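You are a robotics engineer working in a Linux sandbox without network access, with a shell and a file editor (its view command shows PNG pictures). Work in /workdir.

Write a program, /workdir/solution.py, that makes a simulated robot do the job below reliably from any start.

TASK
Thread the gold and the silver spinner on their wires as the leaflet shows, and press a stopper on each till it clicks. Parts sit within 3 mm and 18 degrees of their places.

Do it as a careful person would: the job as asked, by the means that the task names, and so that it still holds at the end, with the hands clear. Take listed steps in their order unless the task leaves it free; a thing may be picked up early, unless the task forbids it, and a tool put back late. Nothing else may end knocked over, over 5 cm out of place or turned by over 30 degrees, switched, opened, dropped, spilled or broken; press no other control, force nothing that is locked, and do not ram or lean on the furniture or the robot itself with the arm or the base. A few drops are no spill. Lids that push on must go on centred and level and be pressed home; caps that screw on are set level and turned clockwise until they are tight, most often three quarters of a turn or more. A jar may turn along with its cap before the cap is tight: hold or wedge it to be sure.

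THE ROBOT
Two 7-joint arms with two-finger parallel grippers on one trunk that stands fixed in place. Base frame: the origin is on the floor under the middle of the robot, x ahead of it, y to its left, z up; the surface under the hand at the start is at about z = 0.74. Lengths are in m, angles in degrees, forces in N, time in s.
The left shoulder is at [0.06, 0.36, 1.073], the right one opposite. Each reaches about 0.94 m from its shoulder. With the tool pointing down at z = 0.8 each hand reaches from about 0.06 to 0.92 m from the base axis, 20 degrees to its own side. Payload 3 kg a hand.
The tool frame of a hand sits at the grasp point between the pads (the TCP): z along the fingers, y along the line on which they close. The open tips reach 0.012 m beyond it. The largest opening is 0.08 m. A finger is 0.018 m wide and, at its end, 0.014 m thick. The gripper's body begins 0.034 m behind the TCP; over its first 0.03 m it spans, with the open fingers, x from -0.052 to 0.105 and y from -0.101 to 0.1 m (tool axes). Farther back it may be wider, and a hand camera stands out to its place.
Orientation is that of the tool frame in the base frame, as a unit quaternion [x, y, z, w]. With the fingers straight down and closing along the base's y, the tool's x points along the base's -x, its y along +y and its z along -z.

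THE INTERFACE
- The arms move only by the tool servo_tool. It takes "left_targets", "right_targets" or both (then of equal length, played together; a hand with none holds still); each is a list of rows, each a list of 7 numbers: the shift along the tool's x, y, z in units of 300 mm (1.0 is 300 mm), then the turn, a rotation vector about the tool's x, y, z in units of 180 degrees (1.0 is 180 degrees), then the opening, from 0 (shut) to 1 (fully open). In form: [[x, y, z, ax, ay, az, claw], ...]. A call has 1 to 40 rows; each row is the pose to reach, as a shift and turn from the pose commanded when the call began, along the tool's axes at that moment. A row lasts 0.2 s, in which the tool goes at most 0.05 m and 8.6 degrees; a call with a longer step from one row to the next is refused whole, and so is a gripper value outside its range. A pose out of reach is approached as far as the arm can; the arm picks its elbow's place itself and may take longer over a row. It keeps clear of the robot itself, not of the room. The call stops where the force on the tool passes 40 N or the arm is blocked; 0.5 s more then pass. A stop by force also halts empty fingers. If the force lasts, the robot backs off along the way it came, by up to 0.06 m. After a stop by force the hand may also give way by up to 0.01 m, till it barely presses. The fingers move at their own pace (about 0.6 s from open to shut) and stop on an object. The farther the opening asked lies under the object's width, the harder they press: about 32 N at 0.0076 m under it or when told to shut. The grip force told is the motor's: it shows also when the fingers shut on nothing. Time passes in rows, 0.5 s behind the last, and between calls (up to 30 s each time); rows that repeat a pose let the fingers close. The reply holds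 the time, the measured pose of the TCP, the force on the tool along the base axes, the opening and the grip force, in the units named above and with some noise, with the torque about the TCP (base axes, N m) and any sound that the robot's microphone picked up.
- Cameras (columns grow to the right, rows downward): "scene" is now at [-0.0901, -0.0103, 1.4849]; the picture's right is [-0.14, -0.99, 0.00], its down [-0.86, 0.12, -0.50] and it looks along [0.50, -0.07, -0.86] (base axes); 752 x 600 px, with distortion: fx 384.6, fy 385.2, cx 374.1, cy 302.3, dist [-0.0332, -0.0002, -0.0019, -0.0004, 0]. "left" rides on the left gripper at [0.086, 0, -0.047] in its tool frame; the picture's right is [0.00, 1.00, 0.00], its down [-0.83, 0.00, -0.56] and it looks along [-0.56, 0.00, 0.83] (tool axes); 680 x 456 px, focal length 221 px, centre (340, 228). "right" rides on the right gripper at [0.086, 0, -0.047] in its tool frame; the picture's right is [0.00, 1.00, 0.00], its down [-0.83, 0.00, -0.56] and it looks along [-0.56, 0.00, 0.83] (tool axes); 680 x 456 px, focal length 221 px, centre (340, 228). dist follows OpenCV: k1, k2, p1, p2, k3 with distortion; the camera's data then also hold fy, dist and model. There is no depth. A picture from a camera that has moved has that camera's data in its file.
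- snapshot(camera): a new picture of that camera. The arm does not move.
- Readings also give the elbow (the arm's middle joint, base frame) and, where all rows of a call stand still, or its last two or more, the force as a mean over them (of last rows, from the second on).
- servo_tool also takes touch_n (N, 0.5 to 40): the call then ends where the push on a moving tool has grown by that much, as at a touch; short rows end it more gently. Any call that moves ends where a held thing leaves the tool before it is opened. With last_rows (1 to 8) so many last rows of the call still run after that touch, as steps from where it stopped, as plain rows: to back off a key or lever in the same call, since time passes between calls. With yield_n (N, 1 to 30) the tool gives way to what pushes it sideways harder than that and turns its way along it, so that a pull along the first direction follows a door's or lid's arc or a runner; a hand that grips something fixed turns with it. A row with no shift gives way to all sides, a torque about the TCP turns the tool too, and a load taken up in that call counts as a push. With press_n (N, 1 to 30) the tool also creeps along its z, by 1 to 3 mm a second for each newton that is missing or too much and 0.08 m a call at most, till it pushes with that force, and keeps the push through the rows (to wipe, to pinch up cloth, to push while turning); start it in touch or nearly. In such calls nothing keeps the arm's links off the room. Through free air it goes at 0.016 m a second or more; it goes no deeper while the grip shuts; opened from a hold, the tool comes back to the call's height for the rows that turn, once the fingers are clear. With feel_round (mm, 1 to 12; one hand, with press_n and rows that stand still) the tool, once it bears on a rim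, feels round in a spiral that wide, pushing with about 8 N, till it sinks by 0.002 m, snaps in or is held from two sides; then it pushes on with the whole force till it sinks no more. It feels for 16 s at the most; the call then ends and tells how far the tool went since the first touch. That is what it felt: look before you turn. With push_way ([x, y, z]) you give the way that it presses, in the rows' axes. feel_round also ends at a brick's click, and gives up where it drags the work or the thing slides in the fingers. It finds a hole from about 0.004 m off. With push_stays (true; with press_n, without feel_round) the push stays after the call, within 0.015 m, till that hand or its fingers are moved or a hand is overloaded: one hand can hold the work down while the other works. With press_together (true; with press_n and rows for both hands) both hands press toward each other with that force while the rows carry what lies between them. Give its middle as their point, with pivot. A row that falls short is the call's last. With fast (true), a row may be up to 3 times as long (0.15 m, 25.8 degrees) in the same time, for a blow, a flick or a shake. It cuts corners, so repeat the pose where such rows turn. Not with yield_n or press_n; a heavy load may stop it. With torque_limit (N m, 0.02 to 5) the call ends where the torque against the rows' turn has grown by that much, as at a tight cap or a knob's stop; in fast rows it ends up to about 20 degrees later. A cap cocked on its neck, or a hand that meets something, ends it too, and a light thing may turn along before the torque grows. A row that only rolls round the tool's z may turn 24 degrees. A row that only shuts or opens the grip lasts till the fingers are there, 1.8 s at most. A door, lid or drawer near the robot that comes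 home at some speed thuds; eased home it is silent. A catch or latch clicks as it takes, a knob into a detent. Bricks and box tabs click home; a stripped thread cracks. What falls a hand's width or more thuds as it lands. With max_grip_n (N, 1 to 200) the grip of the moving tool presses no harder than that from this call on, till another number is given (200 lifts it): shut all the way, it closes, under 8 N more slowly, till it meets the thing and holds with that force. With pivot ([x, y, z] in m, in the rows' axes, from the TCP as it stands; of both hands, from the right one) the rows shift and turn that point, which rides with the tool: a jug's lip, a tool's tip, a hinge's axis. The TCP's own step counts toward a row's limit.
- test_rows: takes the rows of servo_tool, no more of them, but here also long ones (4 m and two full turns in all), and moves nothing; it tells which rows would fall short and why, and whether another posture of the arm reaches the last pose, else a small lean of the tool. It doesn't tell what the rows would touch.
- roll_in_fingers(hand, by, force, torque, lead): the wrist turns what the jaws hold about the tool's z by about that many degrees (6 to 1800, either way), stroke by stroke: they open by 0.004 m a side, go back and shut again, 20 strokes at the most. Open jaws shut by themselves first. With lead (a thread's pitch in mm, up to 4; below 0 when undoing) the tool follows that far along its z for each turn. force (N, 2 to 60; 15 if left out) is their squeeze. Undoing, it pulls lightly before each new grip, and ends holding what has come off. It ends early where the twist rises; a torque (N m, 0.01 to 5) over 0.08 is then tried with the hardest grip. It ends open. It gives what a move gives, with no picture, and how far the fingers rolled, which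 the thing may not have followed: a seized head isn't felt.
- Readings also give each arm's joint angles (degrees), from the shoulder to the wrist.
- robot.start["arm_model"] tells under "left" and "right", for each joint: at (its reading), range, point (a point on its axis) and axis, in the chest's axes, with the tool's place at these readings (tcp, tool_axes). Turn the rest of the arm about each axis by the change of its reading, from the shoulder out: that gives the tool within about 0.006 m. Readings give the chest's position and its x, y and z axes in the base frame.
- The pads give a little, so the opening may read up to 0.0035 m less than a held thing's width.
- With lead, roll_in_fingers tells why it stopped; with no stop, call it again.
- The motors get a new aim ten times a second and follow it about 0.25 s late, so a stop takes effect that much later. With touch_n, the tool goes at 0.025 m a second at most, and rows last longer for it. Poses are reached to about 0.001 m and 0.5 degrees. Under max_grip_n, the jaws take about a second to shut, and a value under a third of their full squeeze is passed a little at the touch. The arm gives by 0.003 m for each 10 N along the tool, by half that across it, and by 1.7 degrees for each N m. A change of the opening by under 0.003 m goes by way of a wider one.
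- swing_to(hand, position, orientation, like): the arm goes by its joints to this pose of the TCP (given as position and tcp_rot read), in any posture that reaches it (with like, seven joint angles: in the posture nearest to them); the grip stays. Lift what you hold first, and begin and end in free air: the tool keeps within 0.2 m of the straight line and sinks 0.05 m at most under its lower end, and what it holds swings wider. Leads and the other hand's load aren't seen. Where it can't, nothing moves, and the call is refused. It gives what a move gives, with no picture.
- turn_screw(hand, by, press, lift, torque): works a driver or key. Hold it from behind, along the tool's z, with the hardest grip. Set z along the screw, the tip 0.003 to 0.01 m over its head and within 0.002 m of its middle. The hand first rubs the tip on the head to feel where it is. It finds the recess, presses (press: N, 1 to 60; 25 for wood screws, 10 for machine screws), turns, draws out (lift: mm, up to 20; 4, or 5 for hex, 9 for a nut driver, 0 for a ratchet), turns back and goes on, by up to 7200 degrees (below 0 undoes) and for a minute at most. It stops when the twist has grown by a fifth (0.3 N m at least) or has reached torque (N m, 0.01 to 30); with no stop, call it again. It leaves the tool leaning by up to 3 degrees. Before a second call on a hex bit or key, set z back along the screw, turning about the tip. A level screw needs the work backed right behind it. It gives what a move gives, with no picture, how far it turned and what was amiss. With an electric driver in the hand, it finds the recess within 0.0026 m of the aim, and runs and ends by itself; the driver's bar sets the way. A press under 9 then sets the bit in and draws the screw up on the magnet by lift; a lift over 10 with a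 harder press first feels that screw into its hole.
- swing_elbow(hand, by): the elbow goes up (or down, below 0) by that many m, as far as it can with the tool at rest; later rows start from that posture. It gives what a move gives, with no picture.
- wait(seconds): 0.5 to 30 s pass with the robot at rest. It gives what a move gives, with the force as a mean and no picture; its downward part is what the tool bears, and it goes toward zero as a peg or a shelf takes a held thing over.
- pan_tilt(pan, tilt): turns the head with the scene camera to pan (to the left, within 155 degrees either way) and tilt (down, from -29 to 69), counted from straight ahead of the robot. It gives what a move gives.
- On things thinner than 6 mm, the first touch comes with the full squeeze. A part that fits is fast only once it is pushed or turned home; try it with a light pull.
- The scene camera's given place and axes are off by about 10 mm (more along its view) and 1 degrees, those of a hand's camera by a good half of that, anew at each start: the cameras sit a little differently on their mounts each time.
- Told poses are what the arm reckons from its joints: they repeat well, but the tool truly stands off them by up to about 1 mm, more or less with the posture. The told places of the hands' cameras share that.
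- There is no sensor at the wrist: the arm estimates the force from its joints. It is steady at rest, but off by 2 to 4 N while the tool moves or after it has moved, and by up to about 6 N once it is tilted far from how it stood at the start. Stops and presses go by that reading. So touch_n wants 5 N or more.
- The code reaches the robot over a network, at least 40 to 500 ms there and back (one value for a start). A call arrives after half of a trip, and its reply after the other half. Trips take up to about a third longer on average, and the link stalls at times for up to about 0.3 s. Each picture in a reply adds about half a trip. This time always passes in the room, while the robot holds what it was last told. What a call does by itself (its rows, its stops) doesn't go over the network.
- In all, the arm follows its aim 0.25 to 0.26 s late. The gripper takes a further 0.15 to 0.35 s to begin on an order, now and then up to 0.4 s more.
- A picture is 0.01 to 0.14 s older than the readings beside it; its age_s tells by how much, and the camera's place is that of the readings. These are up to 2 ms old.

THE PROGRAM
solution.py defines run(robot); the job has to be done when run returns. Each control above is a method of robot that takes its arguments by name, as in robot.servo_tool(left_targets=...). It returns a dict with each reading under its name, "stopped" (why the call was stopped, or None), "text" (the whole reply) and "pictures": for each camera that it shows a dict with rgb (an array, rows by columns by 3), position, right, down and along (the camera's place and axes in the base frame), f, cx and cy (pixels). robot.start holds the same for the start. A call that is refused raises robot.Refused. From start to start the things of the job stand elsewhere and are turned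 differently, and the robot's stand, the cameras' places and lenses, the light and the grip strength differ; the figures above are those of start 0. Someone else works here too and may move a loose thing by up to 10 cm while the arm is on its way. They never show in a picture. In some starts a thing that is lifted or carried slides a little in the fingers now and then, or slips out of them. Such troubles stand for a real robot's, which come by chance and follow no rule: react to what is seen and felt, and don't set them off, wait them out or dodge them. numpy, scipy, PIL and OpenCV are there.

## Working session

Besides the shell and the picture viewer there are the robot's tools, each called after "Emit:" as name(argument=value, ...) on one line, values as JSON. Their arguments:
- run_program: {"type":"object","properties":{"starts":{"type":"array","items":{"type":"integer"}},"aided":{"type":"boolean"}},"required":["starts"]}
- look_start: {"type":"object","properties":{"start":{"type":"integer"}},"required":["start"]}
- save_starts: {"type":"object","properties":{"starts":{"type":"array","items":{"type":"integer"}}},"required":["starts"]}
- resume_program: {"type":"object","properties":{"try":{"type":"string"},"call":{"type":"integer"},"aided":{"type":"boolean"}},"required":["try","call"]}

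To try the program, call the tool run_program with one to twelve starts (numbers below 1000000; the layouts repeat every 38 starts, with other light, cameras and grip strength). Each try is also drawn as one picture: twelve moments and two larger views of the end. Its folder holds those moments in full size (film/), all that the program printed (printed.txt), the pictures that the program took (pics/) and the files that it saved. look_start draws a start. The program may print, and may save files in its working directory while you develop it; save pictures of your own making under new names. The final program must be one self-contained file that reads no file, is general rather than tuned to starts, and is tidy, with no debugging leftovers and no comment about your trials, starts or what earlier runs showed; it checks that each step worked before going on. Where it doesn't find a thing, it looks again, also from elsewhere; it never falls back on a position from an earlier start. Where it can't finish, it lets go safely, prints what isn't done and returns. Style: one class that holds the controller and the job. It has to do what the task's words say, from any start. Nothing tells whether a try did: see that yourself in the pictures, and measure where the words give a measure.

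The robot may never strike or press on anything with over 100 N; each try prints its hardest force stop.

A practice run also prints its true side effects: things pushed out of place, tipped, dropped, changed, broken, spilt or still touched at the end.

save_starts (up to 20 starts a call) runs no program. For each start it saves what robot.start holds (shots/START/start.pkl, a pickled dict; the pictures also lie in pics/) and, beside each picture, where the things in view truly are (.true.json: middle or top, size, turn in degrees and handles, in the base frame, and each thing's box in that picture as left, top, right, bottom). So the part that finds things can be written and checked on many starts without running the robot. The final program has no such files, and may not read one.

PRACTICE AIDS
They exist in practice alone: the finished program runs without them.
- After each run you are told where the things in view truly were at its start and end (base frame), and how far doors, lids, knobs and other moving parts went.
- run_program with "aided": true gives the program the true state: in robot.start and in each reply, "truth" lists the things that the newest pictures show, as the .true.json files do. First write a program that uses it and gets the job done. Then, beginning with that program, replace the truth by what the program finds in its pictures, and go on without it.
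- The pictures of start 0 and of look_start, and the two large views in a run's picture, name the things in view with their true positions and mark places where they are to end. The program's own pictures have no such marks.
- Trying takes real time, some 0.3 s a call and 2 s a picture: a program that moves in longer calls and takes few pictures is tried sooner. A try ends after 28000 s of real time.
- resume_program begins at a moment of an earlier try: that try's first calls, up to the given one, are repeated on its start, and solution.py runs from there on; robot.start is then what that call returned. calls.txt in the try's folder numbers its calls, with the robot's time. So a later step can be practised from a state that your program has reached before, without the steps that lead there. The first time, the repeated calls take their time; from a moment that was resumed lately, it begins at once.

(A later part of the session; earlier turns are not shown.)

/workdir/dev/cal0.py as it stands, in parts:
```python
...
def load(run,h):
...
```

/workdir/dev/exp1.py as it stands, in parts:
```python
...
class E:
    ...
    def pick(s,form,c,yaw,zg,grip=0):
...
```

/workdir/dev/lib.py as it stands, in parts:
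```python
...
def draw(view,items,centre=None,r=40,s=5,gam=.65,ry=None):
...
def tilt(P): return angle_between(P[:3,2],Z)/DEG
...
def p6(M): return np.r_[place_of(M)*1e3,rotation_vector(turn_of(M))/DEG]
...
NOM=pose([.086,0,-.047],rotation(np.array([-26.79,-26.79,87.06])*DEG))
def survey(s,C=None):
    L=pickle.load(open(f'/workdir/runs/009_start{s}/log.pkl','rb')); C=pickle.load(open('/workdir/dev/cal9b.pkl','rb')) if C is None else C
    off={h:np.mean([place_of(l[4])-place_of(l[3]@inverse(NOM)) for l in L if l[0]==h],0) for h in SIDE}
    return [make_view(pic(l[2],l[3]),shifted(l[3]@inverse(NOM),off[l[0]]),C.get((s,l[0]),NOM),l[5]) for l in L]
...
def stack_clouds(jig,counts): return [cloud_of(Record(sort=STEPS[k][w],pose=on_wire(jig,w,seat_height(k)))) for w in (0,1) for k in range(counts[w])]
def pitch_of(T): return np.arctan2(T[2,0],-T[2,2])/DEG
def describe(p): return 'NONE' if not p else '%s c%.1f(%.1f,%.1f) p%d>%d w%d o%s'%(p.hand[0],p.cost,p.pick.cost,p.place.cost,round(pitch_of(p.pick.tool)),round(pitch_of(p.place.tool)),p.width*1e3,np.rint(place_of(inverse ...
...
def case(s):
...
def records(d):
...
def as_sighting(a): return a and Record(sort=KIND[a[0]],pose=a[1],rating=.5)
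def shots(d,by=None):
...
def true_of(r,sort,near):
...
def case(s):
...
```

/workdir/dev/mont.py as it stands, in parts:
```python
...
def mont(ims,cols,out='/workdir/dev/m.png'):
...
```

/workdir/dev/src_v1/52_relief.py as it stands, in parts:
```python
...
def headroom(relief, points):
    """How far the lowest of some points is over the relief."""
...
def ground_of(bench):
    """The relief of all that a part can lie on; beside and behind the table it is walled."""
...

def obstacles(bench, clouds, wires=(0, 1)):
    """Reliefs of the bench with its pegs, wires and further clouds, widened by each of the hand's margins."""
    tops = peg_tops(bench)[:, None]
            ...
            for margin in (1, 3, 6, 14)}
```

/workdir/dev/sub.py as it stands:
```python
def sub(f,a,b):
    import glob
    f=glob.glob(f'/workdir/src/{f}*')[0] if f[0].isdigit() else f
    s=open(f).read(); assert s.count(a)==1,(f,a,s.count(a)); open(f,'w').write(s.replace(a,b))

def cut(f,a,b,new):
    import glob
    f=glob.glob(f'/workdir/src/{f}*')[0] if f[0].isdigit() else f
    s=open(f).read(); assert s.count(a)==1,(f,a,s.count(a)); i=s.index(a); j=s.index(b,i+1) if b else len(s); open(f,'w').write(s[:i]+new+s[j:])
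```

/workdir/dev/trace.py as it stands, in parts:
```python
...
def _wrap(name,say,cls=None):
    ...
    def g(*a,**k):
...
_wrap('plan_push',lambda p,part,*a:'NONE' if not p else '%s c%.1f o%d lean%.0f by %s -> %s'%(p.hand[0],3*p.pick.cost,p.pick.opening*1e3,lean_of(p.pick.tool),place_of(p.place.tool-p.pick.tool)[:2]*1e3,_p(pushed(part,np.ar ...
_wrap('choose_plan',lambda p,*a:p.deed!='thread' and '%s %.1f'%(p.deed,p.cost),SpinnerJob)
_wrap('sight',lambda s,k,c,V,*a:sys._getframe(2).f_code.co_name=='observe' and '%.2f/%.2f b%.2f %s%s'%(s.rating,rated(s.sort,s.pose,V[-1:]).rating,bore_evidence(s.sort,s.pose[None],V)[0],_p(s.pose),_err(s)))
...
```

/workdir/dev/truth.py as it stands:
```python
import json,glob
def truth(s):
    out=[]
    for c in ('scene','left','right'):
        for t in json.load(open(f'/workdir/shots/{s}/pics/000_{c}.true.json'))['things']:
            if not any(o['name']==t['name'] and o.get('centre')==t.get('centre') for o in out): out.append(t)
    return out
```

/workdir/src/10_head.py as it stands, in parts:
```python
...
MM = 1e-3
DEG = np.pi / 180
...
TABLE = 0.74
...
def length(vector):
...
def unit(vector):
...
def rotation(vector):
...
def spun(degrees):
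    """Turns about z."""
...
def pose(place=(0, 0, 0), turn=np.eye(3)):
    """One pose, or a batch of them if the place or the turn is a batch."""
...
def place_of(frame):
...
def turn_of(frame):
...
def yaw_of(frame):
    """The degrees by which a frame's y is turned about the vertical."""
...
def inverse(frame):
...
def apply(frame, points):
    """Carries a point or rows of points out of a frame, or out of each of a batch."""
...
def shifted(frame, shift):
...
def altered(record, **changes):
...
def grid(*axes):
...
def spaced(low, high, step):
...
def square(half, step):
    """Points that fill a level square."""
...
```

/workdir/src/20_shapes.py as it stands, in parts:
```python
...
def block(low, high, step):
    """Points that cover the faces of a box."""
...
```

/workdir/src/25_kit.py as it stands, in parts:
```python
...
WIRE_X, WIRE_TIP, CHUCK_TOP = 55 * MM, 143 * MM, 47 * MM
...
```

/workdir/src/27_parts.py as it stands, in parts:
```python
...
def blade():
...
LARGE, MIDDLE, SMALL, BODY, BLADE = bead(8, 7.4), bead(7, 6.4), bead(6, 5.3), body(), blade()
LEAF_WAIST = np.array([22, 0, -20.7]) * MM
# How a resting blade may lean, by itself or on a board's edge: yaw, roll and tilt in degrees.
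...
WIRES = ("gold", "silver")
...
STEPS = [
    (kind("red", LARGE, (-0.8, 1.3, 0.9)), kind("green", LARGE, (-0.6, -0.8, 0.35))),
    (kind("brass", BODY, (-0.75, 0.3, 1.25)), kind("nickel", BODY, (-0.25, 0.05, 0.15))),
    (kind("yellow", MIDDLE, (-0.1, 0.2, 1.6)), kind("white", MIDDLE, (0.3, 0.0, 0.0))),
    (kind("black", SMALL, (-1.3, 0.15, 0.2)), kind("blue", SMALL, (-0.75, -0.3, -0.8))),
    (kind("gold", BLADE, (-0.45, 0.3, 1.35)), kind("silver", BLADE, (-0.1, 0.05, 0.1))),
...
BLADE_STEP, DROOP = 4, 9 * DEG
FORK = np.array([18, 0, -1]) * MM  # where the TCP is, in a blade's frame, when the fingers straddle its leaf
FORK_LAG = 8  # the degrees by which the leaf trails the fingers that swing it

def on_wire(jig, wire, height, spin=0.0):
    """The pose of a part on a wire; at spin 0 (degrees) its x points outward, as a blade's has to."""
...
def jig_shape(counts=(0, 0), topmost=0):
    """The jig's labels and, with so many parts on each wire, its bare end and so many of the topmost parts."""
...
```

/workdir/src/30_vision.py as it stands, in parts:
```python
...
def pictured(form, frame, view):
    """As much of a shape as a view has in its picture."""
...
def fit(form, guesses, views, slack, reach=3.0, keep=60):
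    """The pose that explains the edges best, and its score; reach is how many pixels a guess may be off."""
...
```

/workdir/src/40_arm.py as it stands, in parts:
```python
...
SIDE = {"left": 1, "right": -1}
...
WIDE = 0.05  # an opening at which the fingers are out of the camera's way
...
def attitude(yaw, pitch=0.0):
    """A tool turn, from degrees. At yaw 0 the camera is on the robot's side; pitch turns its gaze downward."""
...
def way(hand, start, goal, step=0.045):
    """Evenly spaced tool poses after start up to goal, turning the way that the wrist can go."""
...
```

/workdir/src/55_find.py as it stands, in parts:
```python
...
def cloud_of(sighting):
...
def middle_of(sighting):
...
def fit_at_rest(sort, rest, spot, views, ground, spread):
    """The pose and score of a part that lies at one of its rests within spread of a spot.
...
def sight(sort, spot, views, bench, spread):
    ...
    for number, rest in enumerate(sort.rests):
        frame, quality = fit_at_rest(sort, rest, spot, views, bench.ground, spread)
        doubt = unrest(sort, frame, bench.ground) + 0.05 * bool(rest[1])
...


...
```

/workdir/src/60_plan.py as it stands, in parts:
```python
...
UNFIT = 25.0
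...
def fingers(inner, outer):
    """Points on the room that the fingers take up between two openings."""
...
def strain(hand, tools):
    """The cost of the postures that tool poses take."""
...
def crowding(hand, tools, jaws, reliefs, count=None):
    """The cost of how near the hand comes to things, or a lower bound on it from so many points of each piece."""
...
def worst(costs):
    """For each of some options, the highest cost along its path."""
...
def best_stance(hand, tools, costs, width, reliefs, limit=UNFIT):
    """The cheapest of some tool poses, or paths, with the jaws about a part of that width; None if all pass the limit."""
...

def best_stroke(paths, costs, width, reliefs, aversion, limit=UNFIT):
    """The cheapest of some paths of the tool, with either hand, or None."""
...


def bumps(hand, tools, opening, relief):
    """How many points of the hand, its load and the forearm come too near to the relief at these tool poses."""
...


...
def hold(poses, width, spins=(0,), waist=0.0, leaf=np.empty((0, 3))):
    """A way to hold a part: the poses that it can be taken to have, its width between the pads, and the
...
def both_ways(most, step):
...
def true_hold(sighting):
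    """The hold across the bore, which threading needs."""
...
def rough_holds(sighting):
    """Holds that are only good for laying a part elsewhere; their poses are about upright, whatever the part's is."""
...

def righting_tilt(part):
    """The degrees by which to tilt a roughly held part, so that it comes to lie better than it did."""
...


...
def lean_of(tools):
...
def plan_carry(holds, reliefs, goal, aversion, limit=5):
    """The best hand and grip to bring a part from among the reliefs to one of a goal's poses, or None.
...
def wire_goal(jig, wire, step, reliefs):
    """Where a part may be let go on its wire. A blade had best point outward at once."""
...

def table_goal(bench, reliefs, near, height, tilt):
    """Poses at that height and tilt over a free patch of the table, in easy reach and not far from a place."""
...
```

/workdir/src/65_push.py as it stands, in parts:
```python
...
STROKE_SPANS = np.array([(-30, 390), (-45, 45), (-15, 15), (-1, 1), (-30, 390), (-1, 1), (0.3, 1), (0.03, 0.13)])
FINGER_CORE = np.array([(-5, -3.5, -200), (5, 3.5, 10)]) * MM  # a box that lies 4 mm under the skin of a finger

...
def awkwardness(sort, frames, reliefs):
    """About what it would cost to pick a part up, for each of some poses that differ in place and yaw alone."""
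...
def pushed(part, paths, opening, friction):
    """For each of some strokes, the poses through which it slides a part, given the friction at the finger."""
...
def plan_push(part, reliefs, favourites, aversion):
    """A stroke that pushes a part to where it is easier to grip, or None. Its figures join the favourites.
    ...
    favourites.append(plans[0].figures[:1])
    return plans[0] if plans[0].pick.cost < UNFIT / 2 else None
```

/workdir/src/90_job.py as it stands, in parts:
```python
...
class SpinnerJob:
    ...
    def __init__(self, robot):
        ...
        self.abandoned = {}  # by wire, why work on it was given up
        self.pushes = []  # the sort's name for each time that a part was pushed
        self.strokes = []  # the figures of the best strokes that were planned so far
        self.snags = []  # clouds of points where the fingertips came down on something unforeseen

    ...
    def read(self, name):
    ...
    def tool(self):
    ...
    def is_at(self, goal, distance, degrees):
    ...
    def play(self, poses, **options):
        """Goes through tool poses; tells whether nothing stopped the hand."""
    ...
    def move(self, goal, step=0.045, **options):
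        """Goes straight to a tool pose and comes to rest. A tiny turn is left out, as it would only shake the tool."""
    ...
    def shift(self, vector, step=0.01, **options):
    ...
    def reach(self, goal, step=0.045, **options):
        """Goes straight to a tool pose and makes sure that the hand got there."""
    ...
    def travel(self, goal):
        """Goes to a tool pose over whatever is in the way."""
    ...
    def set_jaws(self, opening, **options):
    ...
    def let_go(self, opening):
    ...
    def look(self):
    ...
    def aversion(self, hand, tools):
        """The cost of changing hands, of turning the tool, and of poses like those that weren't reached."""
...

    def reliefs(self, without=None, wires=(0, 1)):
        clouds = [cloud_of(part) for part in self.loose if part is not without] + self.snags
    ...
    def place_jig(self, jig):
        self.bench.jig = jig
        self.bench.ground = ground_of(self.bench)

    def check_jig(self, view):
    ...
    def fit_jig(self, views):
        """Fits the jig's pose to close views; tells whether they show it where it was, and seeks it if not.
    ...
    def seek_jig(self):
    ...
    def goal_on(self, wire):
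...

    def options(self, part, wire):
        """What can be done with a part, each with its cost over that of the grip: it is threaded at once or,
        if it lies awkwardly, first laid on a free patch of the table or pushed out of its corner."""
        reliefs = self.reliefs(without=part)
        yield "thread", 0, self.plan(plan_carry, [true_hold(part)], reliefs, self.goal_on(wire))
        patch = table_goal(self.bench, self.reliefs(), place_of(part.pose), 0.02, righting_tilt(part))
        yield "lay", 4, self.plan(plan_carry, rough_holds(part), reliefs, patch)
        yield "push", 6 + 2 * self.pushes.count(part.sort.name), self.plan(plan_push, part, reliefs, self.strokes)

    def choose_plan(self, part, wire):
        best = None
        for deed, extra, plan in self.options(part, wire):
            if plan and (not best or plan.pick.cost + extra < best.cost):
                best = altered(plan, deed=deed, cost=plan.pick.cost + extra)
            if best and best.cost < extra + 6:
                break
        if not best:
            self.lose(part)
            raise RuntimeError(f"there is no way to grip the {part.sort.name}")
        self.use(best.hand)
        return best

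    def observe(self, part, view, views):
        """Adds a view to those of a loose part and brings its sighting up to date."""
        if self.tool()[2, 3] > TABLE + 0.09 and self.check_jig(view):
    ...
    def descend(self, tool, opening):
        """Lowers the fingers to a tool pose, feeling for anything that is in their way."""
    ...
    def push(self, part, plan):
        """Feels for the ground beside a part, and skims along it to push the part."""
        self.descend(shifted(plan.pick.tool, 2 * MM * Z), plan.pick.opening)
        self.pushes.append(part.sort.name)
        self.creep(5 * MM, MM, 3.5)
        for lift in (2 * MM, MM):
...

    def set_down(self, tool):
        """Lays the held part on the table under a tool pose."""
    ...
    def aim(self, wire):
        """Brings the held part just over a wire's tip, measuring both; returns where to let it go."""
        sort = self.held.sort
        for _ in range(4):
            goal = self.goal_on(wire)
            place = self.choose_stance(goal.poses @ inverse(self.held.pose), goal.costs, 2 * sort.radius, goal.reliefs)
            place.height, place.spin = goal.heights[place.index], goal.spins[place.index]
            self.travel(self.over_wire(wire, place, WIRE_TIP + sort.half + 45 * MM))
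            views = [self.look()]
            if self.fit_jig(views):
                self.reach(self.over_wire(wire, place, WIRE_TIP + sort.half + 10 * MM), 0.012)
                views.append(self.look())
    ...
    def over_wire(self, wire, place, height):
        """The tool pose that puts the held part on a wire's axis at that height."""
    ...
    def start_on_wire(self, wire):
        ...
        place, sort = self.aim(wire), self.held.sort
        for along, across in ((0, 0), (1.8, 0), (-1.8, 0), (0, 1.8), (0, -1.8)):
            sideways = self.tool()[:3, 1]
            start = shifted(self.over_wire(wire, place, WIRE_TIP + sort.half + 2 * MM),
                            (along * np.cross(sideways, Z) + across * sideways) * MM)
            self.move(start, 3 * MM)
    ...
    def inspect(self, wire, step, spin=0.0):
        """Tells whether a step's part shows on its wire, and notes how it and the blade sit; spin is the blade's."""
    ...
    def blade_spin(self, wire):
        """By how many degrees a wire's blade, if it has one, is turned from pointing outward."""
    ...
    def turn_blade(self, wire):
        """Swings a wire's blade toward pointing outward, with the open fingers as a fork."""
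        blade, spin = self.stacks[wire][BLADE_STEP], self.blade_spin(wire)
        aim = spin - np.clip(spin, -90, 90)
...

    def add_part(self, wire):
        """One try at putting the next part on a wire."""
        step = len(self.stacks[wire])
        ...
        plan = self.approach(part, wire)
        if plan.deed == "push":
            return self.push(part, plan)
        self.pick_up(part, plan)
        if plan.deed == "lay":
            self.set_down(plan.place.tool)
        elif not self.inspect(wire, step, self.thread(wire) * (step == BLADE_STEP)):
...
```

```bash
cd /workdir && cat > dev/miss1.py <<'EOF'
import glob,re,sys
n=0
for f in sorted(sum((glob.glob('runs/'+a+'*/out.txt') for a in sys.argv[1:]),[])):
    for seg in open(f).read().split('===== ')[1:]:
        L=seg.split('\n'); C=[l for l in L if ' creep ' in l and float(l.split()[4].split(':')[0])>880]
        if not C: continue
        n+=1; k=next((i for i,l in enumerate(C) if 'True' in l),9)
        if k:
            J=[l for l in L[:L.index(C[0])] if 'fit_jig' in l][-1]; H=[l for l in L[:L.index(C[0])] if 'in_hand' in l][-3:]
            print(f[5:-8],C[0].split()[0],L[0],'misses',k,re.findall(r'carry (.) .* (p\S+)',seg)[-1],'jig',J.split()[4],'hand',[h.split()[3] for h in H],re.sub(' +',' ',H[0].split('TRUE')[-1])[4:])
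print(n)
EOF
python dev/miss1.py 023 025 027
```

```text
025_start15 1011 pink bead misses 1 ('r', 'p10>10') jig 0.81 hand ['0.58', '0.58', '0.75']  [-0.4 0.2 -0.4] t0 y-90 
025_start16 109 green bead misses 1 ('r', 'p0>0') jig 0.74 hand ['0.66', '0.66', '0.66']  [-1.7 0.2 0.8] t0 y105 
025_start35 102 green bead misses 1 ('l', 'p0>0') jig 0.58 hand ['0.57', '0.57', '0.57']  [-0.7 -0. 0.3] t0 y-112 
025_start7 189 nickel body misses 2 ('r', 'p0>0') jig 0.64 hand ['0.37', '0.37', '0.37']  [-0.3 0.2 -0.3] t0 y-177 
027_start48 149 brass body misses 2 ('r', 'p0>0') jig 0.66 hand ['0.48', '0.48', '0.49']  [ 0.6 -0.1 -1.3] t0 y40 
027_start48 205 nickel body misses 2 ('r', 'p0>0') jig 0.68 hand ['0.15', '0.50', '0.50']  [-0.2 -0.3 -9.3] t1 y126 
027_start57 723 grey stopper misses 1 ('r', 'p0>0') jig 0.59 hand ['0.37', '0.37', '0.39']  [-0.3 -0.5 0.2] t0 y-126 
027_start59 80 red bead misses 1 ('l', 'p2>-30') jig 0.75 hand ['0.10', '0.58', '0.66']  [-1.9 -0.6 2.8] t166 y23 
027_start67 455 blue bead misses 2 ('r', 'p0>0') jig 0.77 hand ['0.67', '0.67', '0.67']  [-0.8 0.1 -0.8] t0 y-96 
027_start67 935 grey stopper misses 1 ('l', 'p0>-90') jig 0.47 hand ['0.60', '0.60', '0.62']  [-0.3 0.2 0.3] t0 y-30 
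027_start74 661 silver blade misses 2 ('r', 'p19>60') jig 0.56 hand ['0.59', '0.59', '0.63']  [-0.5 -0. -0.1] t0 y-89 
404
```

```bash
cd /workdir && export OMP_NUM_THREADS=1 && cat > dev/aim1.py <<'EOF'
exec(open('/workdir/dev/lib.py').read())
cv2.setNumThreads(1)
out=[]
for d in sorted(sum((glob.glob('runs/'+a+'*') for a in sys.argv[2:]),[]))[int(sys.argv[1])::2]:
    R=list(shots(d[5:],'aim'))
    for a,b in zip(R,R[1:]):
        if b.n-a.n>5: continue
        J=[t for t in b.truth if 'jig' in t['name']]; t=true_of(b,b.held.sort,place_of(b.tool))
        if not J or not t: continue
        TJ=pose([*J[0]['centre'][:2],TABLE],spun(J[0]['yaw'])); w=int(np.argmin([length(place_of(on_wire(TJ,w,WIRE_TIP))-place_of(b.tool)) for w in (0,1)]))
        true=np.array(t['centre'])-place_of(on_wire(TJ,w,WIRE_TIP)); part=apply(b.tool,middle_of(b.held)); y=unit(b.tool[:3,1]*[1,1,0]); A=np.array([np.cross(y,Z),y])
        if length(part-t['centre'])>2.5*MM: continue
        cnt=[len(s) for s in b.stacks]; V=[a.view,b.view]; E=[]
        for top,slack in ((0,[MM,MM,0,0,0,DEG]),(0,[MM,MM,MM,0,0,DEG]),(0,[MM,MM,0,.3*DEG,.3*DEG,DEG]),(0,[MM,MM,MM,.3*DEG,.3*DEG,DEG]),(0,[MM,MM,MM,DEG,DEG,DEG]),(2,[MM,MM,MM,.3*DEG,.3*DEG,DEG])):
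            form=pictured(jig_shape(cnt,top),b.bench.jig,V[-1])
            if len(form.creases)<20: form=pictured(jig_shape(cnt,2),b.bench.jig,V[-1])
            P,q=fit(form,b.bench.jig,V,slack,reach=4); E.append(A@(part-place_of(on_wire(P,w,WIRE_TIP))-true)*1e3)
        out.append((d[5:],b.n,b.held.sort.name,pitch_of(b.tool),np.array(E)))
pickle.dump(out,open('/tmp/aim%s.pkl'%sys.argv[1],'wb'))
EOF
cat > dev/aim2.py <<'EOF'
import pickle,numpy as np
np.set_printoptions(precision=2,suppress=True,linewidth=200)
O=sum((pickle.load(open('/tmp/aim%d.pkl'%k,'rb')) for k in (0,1)),[]); E=np.array([o[4] for o in O]); p=np.array([o[3] for o in O])
for name,m in (('all',p<999),('p<-25',p<-25),('p>25',p>25)):
    print(name,m.sum(),'mean',E[m].mean(0).ravel(),'\n   rms',np.sqrt((E[m]**2).mean(0)).ravel(),'>1.6:',(np.linalg.norm(E[m],axis=2)>1.6).sum(0))
for o in O:
    if np.linalg.norm(o[4][0])>1.9: print(o[:3],'%.0f'%o[3],np.round(o[4].ravel(),1))
EOF
python dev/aim1.py 0 025 027 & python dev/aim1.py 1 025 027; wait; python dev/aim2.py
```

```text
all 242 mean [0.28 0.04 0.36 0.04 0.33 0.04 0.35 0.04 0.38 0.04 0.35 0.04] 
   rms [0.76 0.57 0.8  0.56 0.79 0.55 0.81 0.55 0.9  0.56 0.8  0.55] >1.6: [16 21 19 22 31 23]
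p<-25 28 mean [ 0.37 -0.18  0.54 -0.17  0.52 -0.16  0.58 -0.16  0.58 -0.16  0.51 -0.13] 
   rms [0.95 0.68 1.03 0.7  0.96 0.7  1.02 0.68 1.09 0.68 0.93 0.71] >1.6: [4 7 4 7 8 6]
p>25 22 mean [-0.04  0.12 -0.09  0.13 -0.15  0.13 -0.15  0.13 -0.25  0.16 -0.19  0.15] 
   rms [0.77 0.96 0.75 0.94 0.79 0.94 0.77 0.94 0.95 0.98 0.74 0.91] >1.6: [3 3 3 3 4 3]
('025_start3', 676, 'gold blade') -90 [-2.  -0.2 -2.  -0.2 -2.1 -0.2 -2.  -0.2 -2.4 -0.2 -2.  -0.2]
('027_start61', 224, 'yellow bead') 0 [1.8 0.7 1.7 0.8 1.8 0.9 1.8 0.9 1.8 0.9 1.7 0.9]
('027_start61', 620, 'silver blade') -79 [-1.3 -2.2 -0.6 -2.2 -0.  -2.4 -0.4 -2.2 -0.1 -2.1 -0.4 -2.2]
('025_start16', 102, 'green bead') -0 [ 2.2 -0.2  2.4 -0.2  2.4 -0.1  2.4 -0.1  2.5 -0.1  2.4 -0.1]
('027_start48', 439, 'gold blade') 30 [ 0.3  2.9  0.3  2.9  0.5  2.9  0.5  2.9  0.8  2.9 -0.1  2.9]
('027_start59', 680, 'pink bead') -0 [ 1.9 -0.6  1.9 -0.6  1.7 -0.5  1.7 -0.5  1.6 -0.5  1.9 -0.5]
('027_start74', 243, 'green bead') 90 [2.3 0.2 2.  0.2 1.9 0.2 1.8 0.2 1.5 0.2 1.8 0.2]
('027_start74', 658, 'silver blade') 60 [ 0.8 -2.6  0.7 -2.5  0.7 -2.5  0.6 -2.5  0.5 -2.7  0.4 -2.2]
```

```bash
cd /workdir && export OMP_NUM_THREADS=1 && cat > dev/aim3.py <<'EOF'
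exec(open('/workdir/dev/lib.py').read())
ims=[]
for a in sys.argv[1:]:
    d,n=a.split(':'); R=[r for r in shots(d,'aim') if int(n)-5<=r.n<=int(n)]; b=R[-1]; V=[r.view for r in R]; cnt=[len(s) for s in b.stacks]
    form=pictured(jig_shape(cnt),b.bench.jig,V[-1]); P,q=fit(form,b.bench.jig,V,[MM,MM,0,0,0,DEG],reach=4); print(p6(R[0].bench.jig),p6(P),q,[(t['centre'],t['yaw']) for t in b.truth if 'jig' in t['name'] or 'blue' in t['name']])
    for v in V: ims.append(draw(v,[(jig_shape(cnt,2),P)],centre=place_of(b.tool)-.04*Z,r=110,ry=80,s=2))
mont(ims,2)
EOF
python dev/aim3.py 027_start74:658; grep "fit_jig\|place_jig" runs/027_start74/out.txt | awk '$1>480 && $1<800' | grep fit_jig | cut -c1-70
```

```text
[672.31 -51.61 740.     0.    -0.   -89.68] [672.21 -51.67 740.     0.    -0.   -88.71] 0.5653560323476757 [([0.671, -0.053, 0.811], -90.0), ([0.671, -0.108, 0.845], -78.0)]
 483   744 fit_jig True 0.65 [670.4 -52.6 740. ] t0 y-90 
 485   746 fit_jig True 0.72 [670.5 -52.8 740. ] t0 y-90 
 501   767 fit_jig True 0.75 [670.6 -52.9 740. ] t0 y-90 
 541   825 fit_jig True 0.58 [672.1 -51.5 740. ] t0 y-90 
 543   828 fit_jig True 0.56 [672.1 -51.4 740. ] t0 y-90 
 558   849 fit_jig True 0.53 [672.3 -51.6 740. ] t0 y-90 
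 656  1113 fit_jig True 0.56 [671.8 -51.8 740. ] t0 y-89 
 658  1115 fit_jig True 0.56 [672.2 -51.7 740. ] t0 y-89 
 688  1155 fit_jig True 0.79 [670.7 -53.3 740. ] t0 y-90 
 693  1163 fit_jig True 0.69 [671.7 -53.  740. ] t0 y-90 
 699  1173 fit_jig True 0.72 [671.  -52.4 740. ] t0 y-90 
 704  1181 fit_jig True 0.76 [671.  -53.1 740. ] t0 y-90 
 763  1303 fit_jig True 0.42 [671.1 -52.9 740. ] t0 y-90 
 765  1305 fit_jig True 0.51 [671.  -52.5 740. ] t0 y-90 
 782  1330 fit_jig True 0.70 [670.7 -52.4 740. ] t0 y-90 
 796  1357 fit_jig True 0.76 [671.6 -52.2 740. ] t0 y-90 
```

View /workdir/dev/m.png

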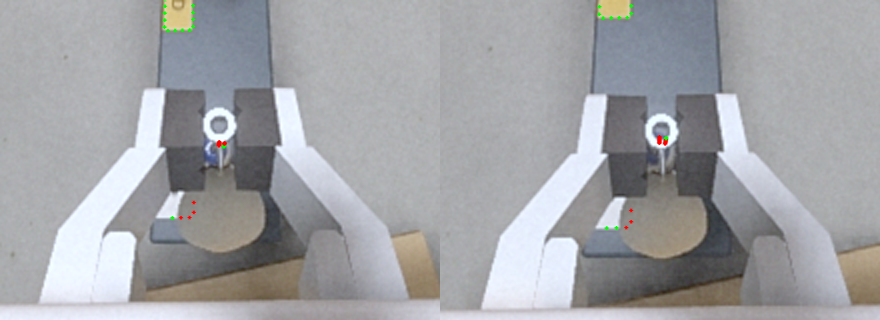

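```bash
cd /workdir && export OMP_NUM_THREADS=1 && grep -n "best_stroke" src/*.py && cat > /tmp/e.py <<'EOF'
import sys; sys.path.insert(0,'/workdir/dev')
from sub import *
sub('90','''        """Brings the held part just over a wire's tip, measuring both; returns where to let it go."""''','''        """Brings the held part just over a wire's tip, measuring both; returns where to let it go.

        Where the fingers would hide the wire, the first look is taken from farther back.
        """''')
sub('90','''            self.travel(self.over_wire(wire, place, WIRE_TIP + sort.half + 45 * MM))
            views = [self.look()]
            if self.fit_jig(views):
''','''            high = self.over_wire(wire, place, WIRE_TIP + sort.half + 45 * MM)
            self.travel(shifted(high, -0.07 * max(high[2, 0], 0) * high[:3, 2] * [1, 1, 0]))
            views = [self.look()]
            if self.fit_jig(views):
                if not self.is_at(high, 5 * MM, 3):
                    self.reach(high)
''')
sub('90','''((0, 0), (1.8, 0), (-1.8, 0), (0, 1.8), (0, -1.8)):''','''((0, 0), (1, 0), (-1, 0), (0, 1), (0, -1)):''')
sub('90','''across * sideways) * MM)''','''across * sideways) * min(sort.radius / 3, 1.8 * MM))''')
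cut('90','''        blade, spin = self.stacks[wire][BLADE_STEP], self.blade_spin(wire)''','''
    def add_part''','''        blade = self.stacks[wire][BLADE_STEP]
        plan = self.plan(plan_swing, on_wire(self.bench.jig, wire, blade.pose[2, 3]), self.blade_spin(wire),
                         self.reliefs(without=blade))
        if not plan:
            raise RuntimeError(f"there is no room to turn the {WIRES[wire]} blade")
        self.opening = plan.pick.opening
        self.travel(shifted(plan.pick.tool, 45 * MM * Z))
        self.reach(plan.pick.tool, 5 * MM, touch_n=7)
        self.set_jaws(FORK_WIDTH)
        self.play(plan.path, touch_n=8)
        self.let_go(plan.pick.opening)
        self.inspect(wire, BLADE_STEP, plan.spin)
''')
cut('60','def best_stroke(','def bumps','''def best_sweep(tips, costs, width, reliefs, aversion):
    """The best plan to take the fingertips of either hand along one of some paths, with the tool at any lean; or None."""
    leans = square(32, 8)
    paths = np.vstack(pose(place_of(tips), rotation(leans * DEG)[:, None, None] @ turn_of(tips)) @ pose(-12 * MM * Z))
    costs = np.add.outer(length(leans) / 8, costs).ravel()
    stances = [best_stance(hand, paths, costs + worst(strain(hand, paths) + aversion(hand, paths)), width, reliefs)
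               for hand in SIDE]
    best = min(filter(None, stances), key=lambda stance: stance.cost, default=None)
    return best and Record(hand=best.hand, path=best.tool, pick=altered(best, tool=best.tool[0]), place=Record(tool=best.tool[-1]))


''')
sub('60','''def table_goal(''','''def plan_swing(hub, spin, reliefs, aversion):
    """A plan to swing a blade that is so many degrees from its pose at a hub back toward it, as far as one sweep can."""
    forks = pose(FORK + np.outer([0, 0, 3, 3], MM * Z), attitude([0, 180, 0, 180]))
    for most in (90, 45, 20):
        aim = spin - np.clip(spin, -most, most)
        arc = hub @ pose(turn=spun(spaced(spin, aim - FORK_LAG * np.sign(spin), 5)))
        if plan := best_sweep(arc @ forks[:, None], [0, 0, 2, 2], FORK_WIDTH, reliefs, aversion):
            return altered(plan, spin=aim)
    return None


def table_goal(''')
sub('27','''FORK = np.array([18, 0, -1]) * MM  # where the TCP is, in a blade's frame, when the fingers straddle its leaf
''','''FORK = np.array([18, 0, -13]) * MM  # where the fingertips are, in a blade's frame, when they straddle its leaf
FORK_WIDTH = 25 * MM
''')
open('src/65_push.py','a').write('''def plan_shove(part, jig, slid, reliefs_after, aversion):
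    """A plan to push the jig along by one end, which takes its wires out of the arm's way to a part; or None.

    The jig has been slid so far already, and reliefs_after(slide) gives the reliefs for a further slide.
    """
    def all_costs(hand, tools):
        ends = shifted(tools, slide * jig[:3, 0])
        return aversion(hand, tools) + strain(hand, ends) + crowding(hand, ends, fingers(0, WIDE), after, 300)

    before, options = reliefs_after(0), []
    for slide in spaced(-JIG_LEEWAY, JIG_LEEWAY, 5 * MM) - slid:
        heading = jig @ pose(turn=spun(180 * (slide < 0)))
        if abs(slide) > 8 * MM and headroom(before[1], apply(heading, block((104, -38, 1), (100 + abs(slide) / MM, 38, 1), 2))) > 0:
            options.append((awkwardness(part.sort, part.pose[None], reliefs_after(slide))[0], slide, heading))
    for cost, slide, heading in sorted(options)[:4]:
        after, tips = reliefs_after(slide), heading @ pose(np.array([-115, 0, 13]) * MM, attitude([0, 180]))
        if plan := cost < UNFIT and best_sweep(tips[:, None], [0, 0], 30 * MM, before, all_costs):
            end = shifted(plan.pick.tool, (abs(slide) + 6 * MM) * heading[:3, 0])
            return Record(hand=plan.hand, pick=altered(plan.pick, cost=cost / 3), place=Record(tool=end), slide=slide)
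    return None


''')
sub('65','''UNFIT / 2 else None
def''','''UNFIT / 2 else None


def''')
sub('65','''FINGER_CORE =''','''JIG_LEEWAY = 44 * MM  # how far the jig may be slid from where it stands
FINGER_CORE =''')
cut('90','    def reliefs(self','    def survey','''    def reliefs(self, without=None, wires=(0, 1), slide=0.0):
        """What the hands have to keep clear of, or would have to if the jig were slid along by so much."""
        bench = with_jig(self.bench, self.bench.jig @ pose(slide * X)) if slide else self.bench
        clouds = [cloud_of(part) for part in self.loose if part is not without] + self.snags
        clouds += [apply(bench.jig, cloud_of(part)) for part in sum(self.stacks, []) if part is not without]
        return obstacles(bench, clouds, wires)

''')
sub('90','''        self.bench.jig = jig
        self.bench.ground = ground_of(self.bench)
''','''        self.bench = with_jig(self.bench, jig)
''')
sub('52','''def obstacles(''','''def with_jig(bench, jig):
    return altered(bench, jig=jig, ground=ground_of(altered(bench, jig=jig)))


def obstacles(''')
sub('90','''        if it lies awkwardly, first laid on a free patch of the table or pushed out of its corner."""''','''        if it lies awkwardly, first laid on a free patch of the table or pushed out of its corner; or the jig makes way."""''')
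sub('90','''reliefs, self.strokes)
''','''reliefs, self.strokes)
        yield "shove", 9, self.plan(plan_shove, part, self.bench.jig, self.slid, lambda slide: self.reliefs(part, slide=slide))
''')
sub('90','''        self.snags = []  # clouds''','''        self.slid = 0.0  # how far the jig has been slid along its length
        self.snags = []  # clouds''')
sub('90','''    def set_down(self''','''    def shove(self, plan):
        """Slides the jig along by pushing on its end, and sees where it got to."""
        former = self.bench.jig
        self.descend(plan.pick.tool, plan.pick.opening)
        self.move(plan.place.tool, 4 * MM, touch_n=25)
        self.shift(4 * MM * unit(place_of(plan.pick.tool - plan.place.tool)))
        self.shift(40 * MM * Z)
        self.place_jig(former @ pose(plan.slide * X))
        self.seek_jig()
        self.slid += (inverse(former) @ self.bench.jig)[0, 3]

    def set_down(self''')
sub('90','''            return self.push(part, plan)
''','''            return self.push(part, plan)
        if plan.deed == "shove":
            return self.shove(plan)
''')
sub('55','''        frame, quality = fit_at_rest(sort, rest, spot,''','''        if rest[1] and max(option[0] for option in options) > 0.38:
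            break
        frame, quality = fit_at_rest(sort, rest, spot,''')
sub('dev/trace.py','''_wrap('choose_plan\'''','''_wrap('plan_shove',lambda p,*a:'NONE' if not p else '%s c%.1f lean%.0f slide %.0f'%(p.hand[0],3*p.pick.cost,lean_of(p.pick.tool),p.slide*1e3))
_wrap('plan_swing',lambda p,h,s,*a:'NONE' if not p else '%s c%.1f lean%.0f %.0f>%.0f'%(p.hand[0],p.pick.cost,lean_of(p.pick.tool),s,p.spin))
_wrap('choose_plan\'''')
EOF
python /tmp/e.py && cat > dev/jig3.py <<'EOF'
exec(open('/workdir/dev/lib.py').read())
for s,name in ((5,'grey'),(8,'nickel'),(8,'red')):
    b,L=case(s); f=max([f for f in L if f.sort.name.startswith(name)],key=lambda f:f.pose[0,3]); step=next(k for k,st in enumerate(STEPS) if any(f.sort is d for d in st))
    C=[cloud_of(g) for g in L if g is not f and any(g.sort is d for st in STEPS[step+1:] for d in st)]
    def RA(slide,wires=(0,1)): c=with_jig(b,b.jig@pose(slide*X)); return obstacles(c,C+stack_clouds(c.jig,[step+1,step]),wires)
    t0=time.time(); p=plan_shove(f,b.jig,0,RA,lambda h,t:0); print(s,name,p and (p.hand,p.pick.cost*3,p.slide,lean_of(p.pick.tool)),time.time()-t0)
    for d in (-44,-39,-34,0,34,39,44):
        d*=MM; R=RA(d); q=plan_carry([true_hold(f)],R,wire_goal(b.jig@pose(d*X),1,step,RA(d,[0])),lambda h,t:0); r=plan_carry(rough_holds(f),R,table_goal(b,R,place_of(f.pose),.02,0),lambda h,t:0); print('  ',round(d*1e3),'%.0f'%awkwardness(f.sort,f.pose[None],R)[0],describe(q),'|',describe(r))
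k=[k for t,n,k in records('027_start63') if t=='state' and n>=519]
for k in (k[0],k[-1]):
  b=Record(**k['bench']); b.ground=ground_of(b); S=[[as_sighting(a) for a in s] for s in k['stacks']]; R=obstacles(b,[apply(b.jig,cloud_of(p)) for p in S[0]+S[1] if p is not S[0][4]])
  for spin in (93,15,-15,-93):
    t0=time.time(); p=plan_swing(on_wire(b.jig,0,S[0][4].pose[2,3]),spin,R,lambda h,t:0); print(spin,p and (p.hand,round(p.pick.cost,1),p.spin,round(lean_of(p.pick.tool)),p.pick.tool[2,3]),time.time()-t0)
EOF
python dev/jig3.py
```

```text
src/60_plan.py:89:def best_stroke(paths, costs, width, reliefs, aversion, limit=UNFIT):
5 grey ('left', np.float64(9.943097965529224), np.float64(0.044), np.float64(25.298221278876653)) 3.6792144775390625
   -44 1079 NONE | NONE
   -39 1079 NONE | NONE
   -34 887 NONE | NONE
   0 629 NONE | NONE
   34 126 l c18.5(14.6,0.7) p30>30 w12 o[-5.  9.] | l c18.2(14.6,0.4) p30>30 w17 o[-5.  9.]
   39 77 l c13.9(8.7,0.8) p40>40 w12 o[-6.  9.] | l c13.6(8.7,0.6) p40>40 w17 o[-6.  9.]
   44 10 l c11.7(7.7,0.7) p30>30 w12 o[-5.  9.] | l c11.3(7.7,0.4) p30>30 w17 o[-5.  9.]
8 nickel None 3.9981021881103516
   -44 424 NONE | NONE
   -39 374 NONE | NONE
   -34 406 NONE | NONE
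   0 229 NONE | NONE
   34 861 NONE | NONE
   39 859 NONE | NONE
   44 40 NONE | NONE
8 red ('left', np.float64(7.874709510662273), np.float64(0.014666666666666668), np.float64(7.999999995401271)) 2.534888982772827
   -44 18 r c20.0(15.5,0.9) p40>40 w16 o[-6.  8.] | r c19.6(15.5,0.5) p40>40 w16 o[-6.  8.]
   -39 18 r c20.4(16.2,0.9) p40>40 w16 o[-4.  9.] | r c20.0(16.2,0.5) p40>40 w16 o[-4.  9.]
   -34 18 r c20.4(16.2,0.9) p40>40 w16 o[-4.  9.] | r c20.0(16.2,0.5) p40>40 w16 o[-4.  9.]
   0 11 NONE | NONE
   34 8 NONE | NONE
   39 67 NONE | NONE
   44 67 NONE | NONE
93 ('left', np.float64(9.1), np.int64(3), 33, np.float64(0.853558436868325)) 0.2732877731323242
15 ('left', np.float64(9.0), np.int64(0), 33, np.float64(0.8565584368879091)) 0.2348029613494873
-15 ('left', np.float64(8.6), np.int64(0), 32, np.float64(0.8566692388494579)) 0.16356825828552246
-93 ('right', np.float64(7.8), np.int64(-48), 33, np.float64(0.8535584367535433)) 1.1803629398345947
93 ('left', np.float64(6.1), np.int64(48), 33, np.float64(0.8535399081368171)) 0.3155517578125
15 None 0.3284478187561035
-15 None 0.40587663650512695
-93 None 1.1123778820037842
```

```bash
cd /workdir && export OMP_NUM_THREADS=1 && cat > dev/p37.py <<'EOF'
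exec(open('/workdir/dev/lib.py').read())
b,L=case(37); f=next(f for f in L if f.sort.name=='silver blade'); C=[cloud_of(g) for g in L if g is not f and any(g.sort is d for st in STEPS[5:] for d in st)]
print('sleeve to foot',apply(inverse(b.leaflet),place_of(f.pose))*1e3, apply(inverse(b.leaflet),cloud_of(f))[:,1].max()*1e3)
wires=eval(sys.argv[1]); R=obstacles(b,C+(stack_clouds(b.jig,[5,4]) if wires else []),wires)
UNFIT=25.
fav=[]
for k in range(3):
    st=plan_push(f,R,fav,lambda h,t:0); print(wires,fav[-1],st and (st.hand,st.pick.cost*3,st.pick.opening,p6(pushed(f,np.array([[st.pick.tool,st.place.tool]]),st.pick.opening,.5)[0,-1]@inverse(f.pose))[5]))
# a grip across the leaf
w=apply(f.pose,LEAF_WAIST); y0=yaw_of(f.pose); G=grid(y0+both_ways(30,5),spaced(-60,60,5),spaced(-10,10,5),[-6,0,6])
T=pose([w[0],w[1],TABLE+1.6*MM],attitude(G[:,0],G[:,1])@rotation(np.outer(G[:,2]*DEG,X)))@pose(np.outer(G[:,3],X)*MM); J=fingers(.024,.032); T[:,2,3]+=TABLE+1.6*MM-apply(T,J)[...,2].min(1)
for h in SIDE:
    s=strain(h,T); c=crowding(h,T,J,R,400); i=np.argmin(s+c); print(h,G[i]-[y0,0,0,0],s[i],c[i])
EOF
python dev/p37.py '()' > /tmp/a.txt & python dev/p37.py '(0,1)'; wait; cat /tmp/a.txt
```

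```text
sleeve to foot [32.96 -2.41  4.78] 3.9469769069516714
(0, 1) [[357.96 -12.45  -0.71   0.88 244.92  -0.56   0.75   0.11]] None
(0, 1) [[373.36 -14.     0.21   0.88 249.73  -0.33   0.87   0.05]] None
(0, 1) [[364.56 -15.75   1.29   0.79 245.79  -0.22   0.88   0.05]] None
left [150. -20.   5.   6.] 3.934348514487956 7.603788254884852
right [175. -15. -10.   6.] 2.3814551883397814 0.333642293389721
sleeve to foot [32.96 -2.41  4.78] 3.9469769069516714
() [[152.07  28.03   7.88  -0.89 125.25   0.65   0.76   0.12]] ('right', np.float64(17.856283503309072), 0.006, np.float64(-2.9804811690367026))
() [[159.37  31.65   7.1   -0.9  132.11   0.64   0.73   0.12]] ('right', np.float64(5.841685285778792), 0.006, np.float64(-28.755005374560547))
() [[159.37  31.65   7.1   -0.9  132.11   0.64   0.73   0.12]] ('right', np.float64(5.841685285778792), 0.006, np.float64(-28.755005374560547))
left [-25.  45.  10.  -6.] 0.5473973799367945 0.00012544745851243347
right [175. -25.  10.   6.] 0.45726155743593416 0.0
```

```bash
cd /workdir && for f in runs/02[0-5]_*/out.txt; do awk -v f=$f '/plan_carry [lr]/{p=$0} /set_jaws/{ if (p ~ / w(2[0-9]|[3-6][0-9]) /){ split(p,a," "); getline n; print substr(f,6,12),$1,a[4],a[5],a[6],a[7],"width",$5,substr(n,1,60)}}' $f; done | sed -E 's/ +/ /g' | head -30; grep -n -i -B1 -A7 "rim" old/src_rim/90_job.py | cut -c1-150 | head -40; sed -n '160,168p' old/src_rim/60_plan.py; grep -n "FEEL\|LEAF_WIDTH" old/src_rim/*.py | cut -c1-190
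```

```text
022_start13/ 472 r c9.7(2.8,0.3) p0>0 w52 width 50.9 473 666 ! stopped in row 3 (right hand): the held thing
022_start13/ 591 r c9.2(2.3,0.3) p0>0 w52 width 51.2 592 885 ! stopped in row 3 (right hand): the held thing
022_start2/o 410 r c4.3(0.7,0.3) p0>0 w24 width 22.9 417 613 ===== gold blade
022_start20/ 468 r c7.9(1.1,0.1) p0>0 w52 width 51.1 469 643 ! stopped in row 3 (right hand): the held thing
022_start20/ 566 r c6.7(1.0,0.1) p0>0 w52 width 51.1 567 789 ! stopped in row 4 (right hand): the held thing
022_start20/ 606 r c6.7(0.7,0.2) p0>0 w52 width 51.1 607 847 ! stopped in row 4 (right hand): the held thing
022_start20/ 656 r c7.6(0.9,0.1) p0>0 w52 width 51.1 657 922 ! stopped in row 3 (right hand): the held thing
022_start20/ 696 r c6.2(0.8,0.2) p0>0 w52 width 51.4 697 977 ! stopped in row 4 (right hand): the held thing
022_start20/ 736 r c5.8(0.5,0.2) p0>0 w52 width 51.4 737 1035 ! stopped in row 3 (right hand): the held thing
022_start22/ 392 l c6.1(2.3,0.4) p0>0 w24 width 23.1 399 532 ===== gold blade
022_start4/o 617 l c7.0(3.3,0.3) p0>0 w24 width 22.9 624 868 ===== gold blade
022_start7/o 573 l c11.8(2.1,0.3) p1>0 w24 width 22.6 Setback: the gold blade is not in the fingers.
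023_start11/ 441 r c7.7(4.7,0.4) p-10>-10 w24 width 9.0 Setback: the gold blade is not in the fingers.
023_start11/ 497 l c5.8(0.5,2.6) p-20>-20 w24 width 23.0 498 679 set_jaws width 22.3 F[-2.4 -1.4 1.3] 
023_start13/ 466 r c9.3(2.4,0.3) p0>0 w52 width 51.2 467 655 set_jaws width 50.6 F[0.9 0.4 1.9] 
023_start13/ 519 r c9.2(2.3,0.3) p0>0 w52 width 51.2 520 736 set_jaws width 50.2 F[0. 0.4 2.1] 
023_start20/ 472 r c7.6(0.9,0.1) p0>0 w52 width 51.1 473 647 set_jaws width 50.4 F[2. 0.1 3.2] 
023_start20/ 520 r c7.4(0.8,0.1) p0>0 w52 width 51.1 521 725 set_jaws width 50.4 F[ 2.1 -1.6 1.5] 
023_start20/ 571 r c7.7(1.0,0.1) p0>0 w52 width 51.1 572 808 set_jaws width 50.4 F[ 2.5 -3.2 2.1] 
023_start24/ 423 l c2.1(0.0,0.2) p10>10 w24 width 23.0 424 603 set_jaws width 21.9 F[-1.4 0.1 0.8] 
023_start4/o 547 r c10.9(3.8,0.4) p0>0 w52 width 51.1 548 776 set_jaws width 30.7 F[ 0.2 4.3 14.6] 
023_start6/o 493 r c4.5(0.4,0.3) p0>0 w53 width 50.6 494 905 set_jaws width 49.9 F[ 0.5 -0.6 2.1] 
340-        self.shift(place_of(plan.pick.tool) - place_of(self.tool()), 1.5 * MM)
341:        if plan.rim:
342-            self.creep(FEEL, 0.7 * MM, 3.5)
343:            self.shift(min(0.3 * MM + plan.rim / 2, 2 * MM) * Z)
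344-        self.forget(part)
345-        self.held = altered(part, pose=inverse(self.tool()) @ (plan.pick.tool @ inverse(plan.grip) if plan.direct else part.pose))
346:        if plan.rim:
347-            self.set_jaws(0, max_grip_n=8)
348-        self.set_jaws(0, max_grip_n=200)
349-        if plan.direct and abs(self.read("gripper_width") + 1.3 * MM - plan.width) > 2 * MM:
350-            self.let_go(plan.pick.opening)
351-            self.loose.append(part)
352-            raise RuntimeError(f"the fingers didn't close squarely on the {part.sort.name}")
353-        self.held.pose[1, 3] *= not plan.direct
def rim_costs(held, grips, xs):
    """For grips and places along the pads, the cost of the risk that a rim slips past the pads or under them."""
    if not held.rim:
        return 0
    skew, slope = grips[:, 1, :1], grips[:, 2, :1]
    return (1 + 3 * MM / held.rim + excess(np.abs(xs) + np.abs(skew) * held.width / 2, 4 * MM, 7.5 * MM)
            + excess(xs * slope + 9 * MM * np.abs(slope), 0.4 * held.rim, held.rim))


old/src_rim/27_parts.py:59:LEAF_WAIST, LEAF_WIDTH = np.array([22, 0, -20.7]) * MM, 24.5 * MM
old/src_rim/60_plan.py:5:FEEL = 7 * MM  # how far the fingertips feel down for the ground under a leaf
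old/src_rim/60_plan.py:142:    cloud, sides = cloud_of(blade), apply(blade.pose, LEAF_WAIST + np.outer([-0.5, 0.5], LEAF_WIDTH * Y))
old/src_rim/60_plan.py:149:        frame = pose([*(one + other)[:2] / 2, cloud[:, 2].min() / 2 + low / 2 + FEEL],
old/src_rim/90_job.py:342:            self.creep(FEEL, 0.7 * MM, 3.5)
```

```bash
cd /workdir && export OMP_NUM_THREADS=1 && cat > /tmp/e.py <<'EOF'
import sys; sys.path.insert(0,'/workdir/dev')
from sub import *
sub('27','''LEAF_WAIST = np.array([22, 0, -20.7]) * MM''','''LEAF_WAIST, LEAF_WIDTH = np.array([22, 0, -20.7]) * MM, 24.5 * MM''')
sub('60','''def righting_tilt(''','''def leaf_hold(blade):
    """A rough hold across a blade's leaf, at the height of its lower edge."""
    edges = apply(blade.pose, LEAF_WAIST + np.outer([-0.5, 0.5], LEAF_WIDTH * Y))
    return hold(pose([*edges.mean(0)[:2], edges[:, 2].min()], spun(yaw_of(blade.pose))), LEAF_WIDTH, both_ways(20, 5))


def righting_tilt(''')
cut('90','    def options(self','''        if not best:
            self.lose''','''    def options(self, part, wire):
        """What can be done about a part: deeds, their costs over that of the grip, their planners and what those take.

        The part is threaded at once. If it lies awkwardly, it is first laid on a free patch of the table
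        or pushed out of its corner, or the jig makes way for the arm.
        """
        reliefs = self.reliefs(without=part)
        yield "thread", 0, plan_carry, [true_hold(part)], reliefs, self.goal_on(wire)
        patch = table_goal(self.bench, self.reliefs(), place_of(part.pose), 0.02, righting_tilt(part))
        yield "lay", 4, plan_carry, rough_holds(part), reliefs, patch
        if part.sort.family == "blade":
            yield "lay by the leaf", 6, plan_carry, [leaf_hold(part)], reliefs, patch
        yield "push", 6.5, plan_push, part, reliefs, self.strokes
        yield "shove", 8, plan_shove, part, self.bench.jig, self.slid, lambda slide: self.reliefs(part, slide=slide)

    def choose_plan(self, part, wire):
        """The cheapest plan for a part; a deed costs more each time that it has to be repeated."""
        best = None
        for deed, extra, *planning in self.options(part, wire):
            extra += 2 * self.deeds.count((deed, part.sort.name))
            plan = (not best or best.cost > extra + 2.5) and self.plan(*planning)
            if plan and (not best or plan.pick.cost + extra < best.cost):
                best = altered(plan, deed=deed, cost=plan.pick.cost + extra)
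''')
sub('90','''        self.pushes = []  # the sort's name for each time that a part was pushed
''','''        self.deeds = []  # what has been done so far, and to which sort of part
''')
sub('90','''        self.pushes.append(part.sort.name)
''','')
sub('90','''        if plan.deed == "push":
''','''        self.deeds.append((plan.deed, sort.name))
        if plan.deed == "push":
''')
sub('90','''        if plan.deed == "lay":''','''        if plan.deed != "thread":''')
EOF
python /tmp/e.py && cat > dev/plan2.py <<'EOF'
exec(open('/workdir/dev/lib.py').read())
for s in sorted(int(f[:-4]) for f in os.listdir('dev/cases'))[int(sys.argv[1])::2]:
  b,L=case(s); step=4
  for w in (0,1):
        f=[f for f in L if f.sort is STEPS[step][w]]
        if not f: continue
        f=f[0]; C=[cloud_of(g) for g in L if g is not f and (any(g.sort is d for st in STEPS[step+1:] for d in st) or g.sort is STEPS[step][1])]+stack_clouds(b.jig,[step+w,step]); R=obstacles(b,C)
        p=plan_carry([true_hold(f)],R,wire_goal(b.jig,w,step,obstacles(b,C,[1-w])),lambda h,t:0)
        if p and p.pick.cost<6.5: continue
        G=table_goal(b,R,place_of(f.pose),.02,0); q=plan_carry(rough_holds(f),R,G,lambda h,t:0)
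        if q and q.pick.cost<4.5: continue
        print(s,f.sort.name,'t%d'%tilt(f.pose),p and '%.0f'%p.pick.cost,q and '%.0f'%q.pick.cost,describe(plan_carry([leaf_hold(f)],R,G,lambda h,t:0)),flush=True)
EOF
python dev/plan2.py 0 > /tmp/a.txt & python dev/plan2.py 1; wait; cat /tmp/a.txt
```

```text
1 silver blade t38 None None r c8.6(5.8,0.7) p0>0 w24 o[0. 9.]
3 gold blade t122 None None NONE
7 gold blade t122 None None NONE
9 silver blade t43 None None NONE
11 gold blade t42 None None r c16.1(12.1,0.1) p10>10 w24 o[-5.  9.]
13 silver blade t40 None None NONE
15 gold blade t41 None None NONE
23 silver blade t40 None None r c3.9(1.5,0.4) p0>0 w24 o[0. 9.]
29 silver blade t46 None None NONE
31 silver blade t41 None None r c7.8(4.7,0.6) p0>0 w24 o[0. 9.]
36 silver blade t40 13 None r c6.2(3.9,0.1) p0>0 w24 o[0. 9.]
2 gold blade t49 None None NONE
2 silver blade t40 7 12 r c2.9(0.8,0.8) p0>0 w24 o[-0.  8.]
4 silver blade t41 None None NONE
6 silver blade t48 None 15 NONE
8 silver blade t41 None None r c18.7(13.9,0.1) p20>20 w24 o[-6.  9.]
12 silver blade t42 None None NONE
14 gold blade t40 None None l c5.9(1.5,0.1) p-10>-10 w24 o[6. 9.]
18 silver blade t43 None None NONE
20 silver blade t40 None None NONE
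24 gold blade t39 None None l c2.7(0.3,0.3) p0>0 w24 o[0. 9.]
35 gold blade t52 None None NONE
37 silver blade t40 None None NONE
```

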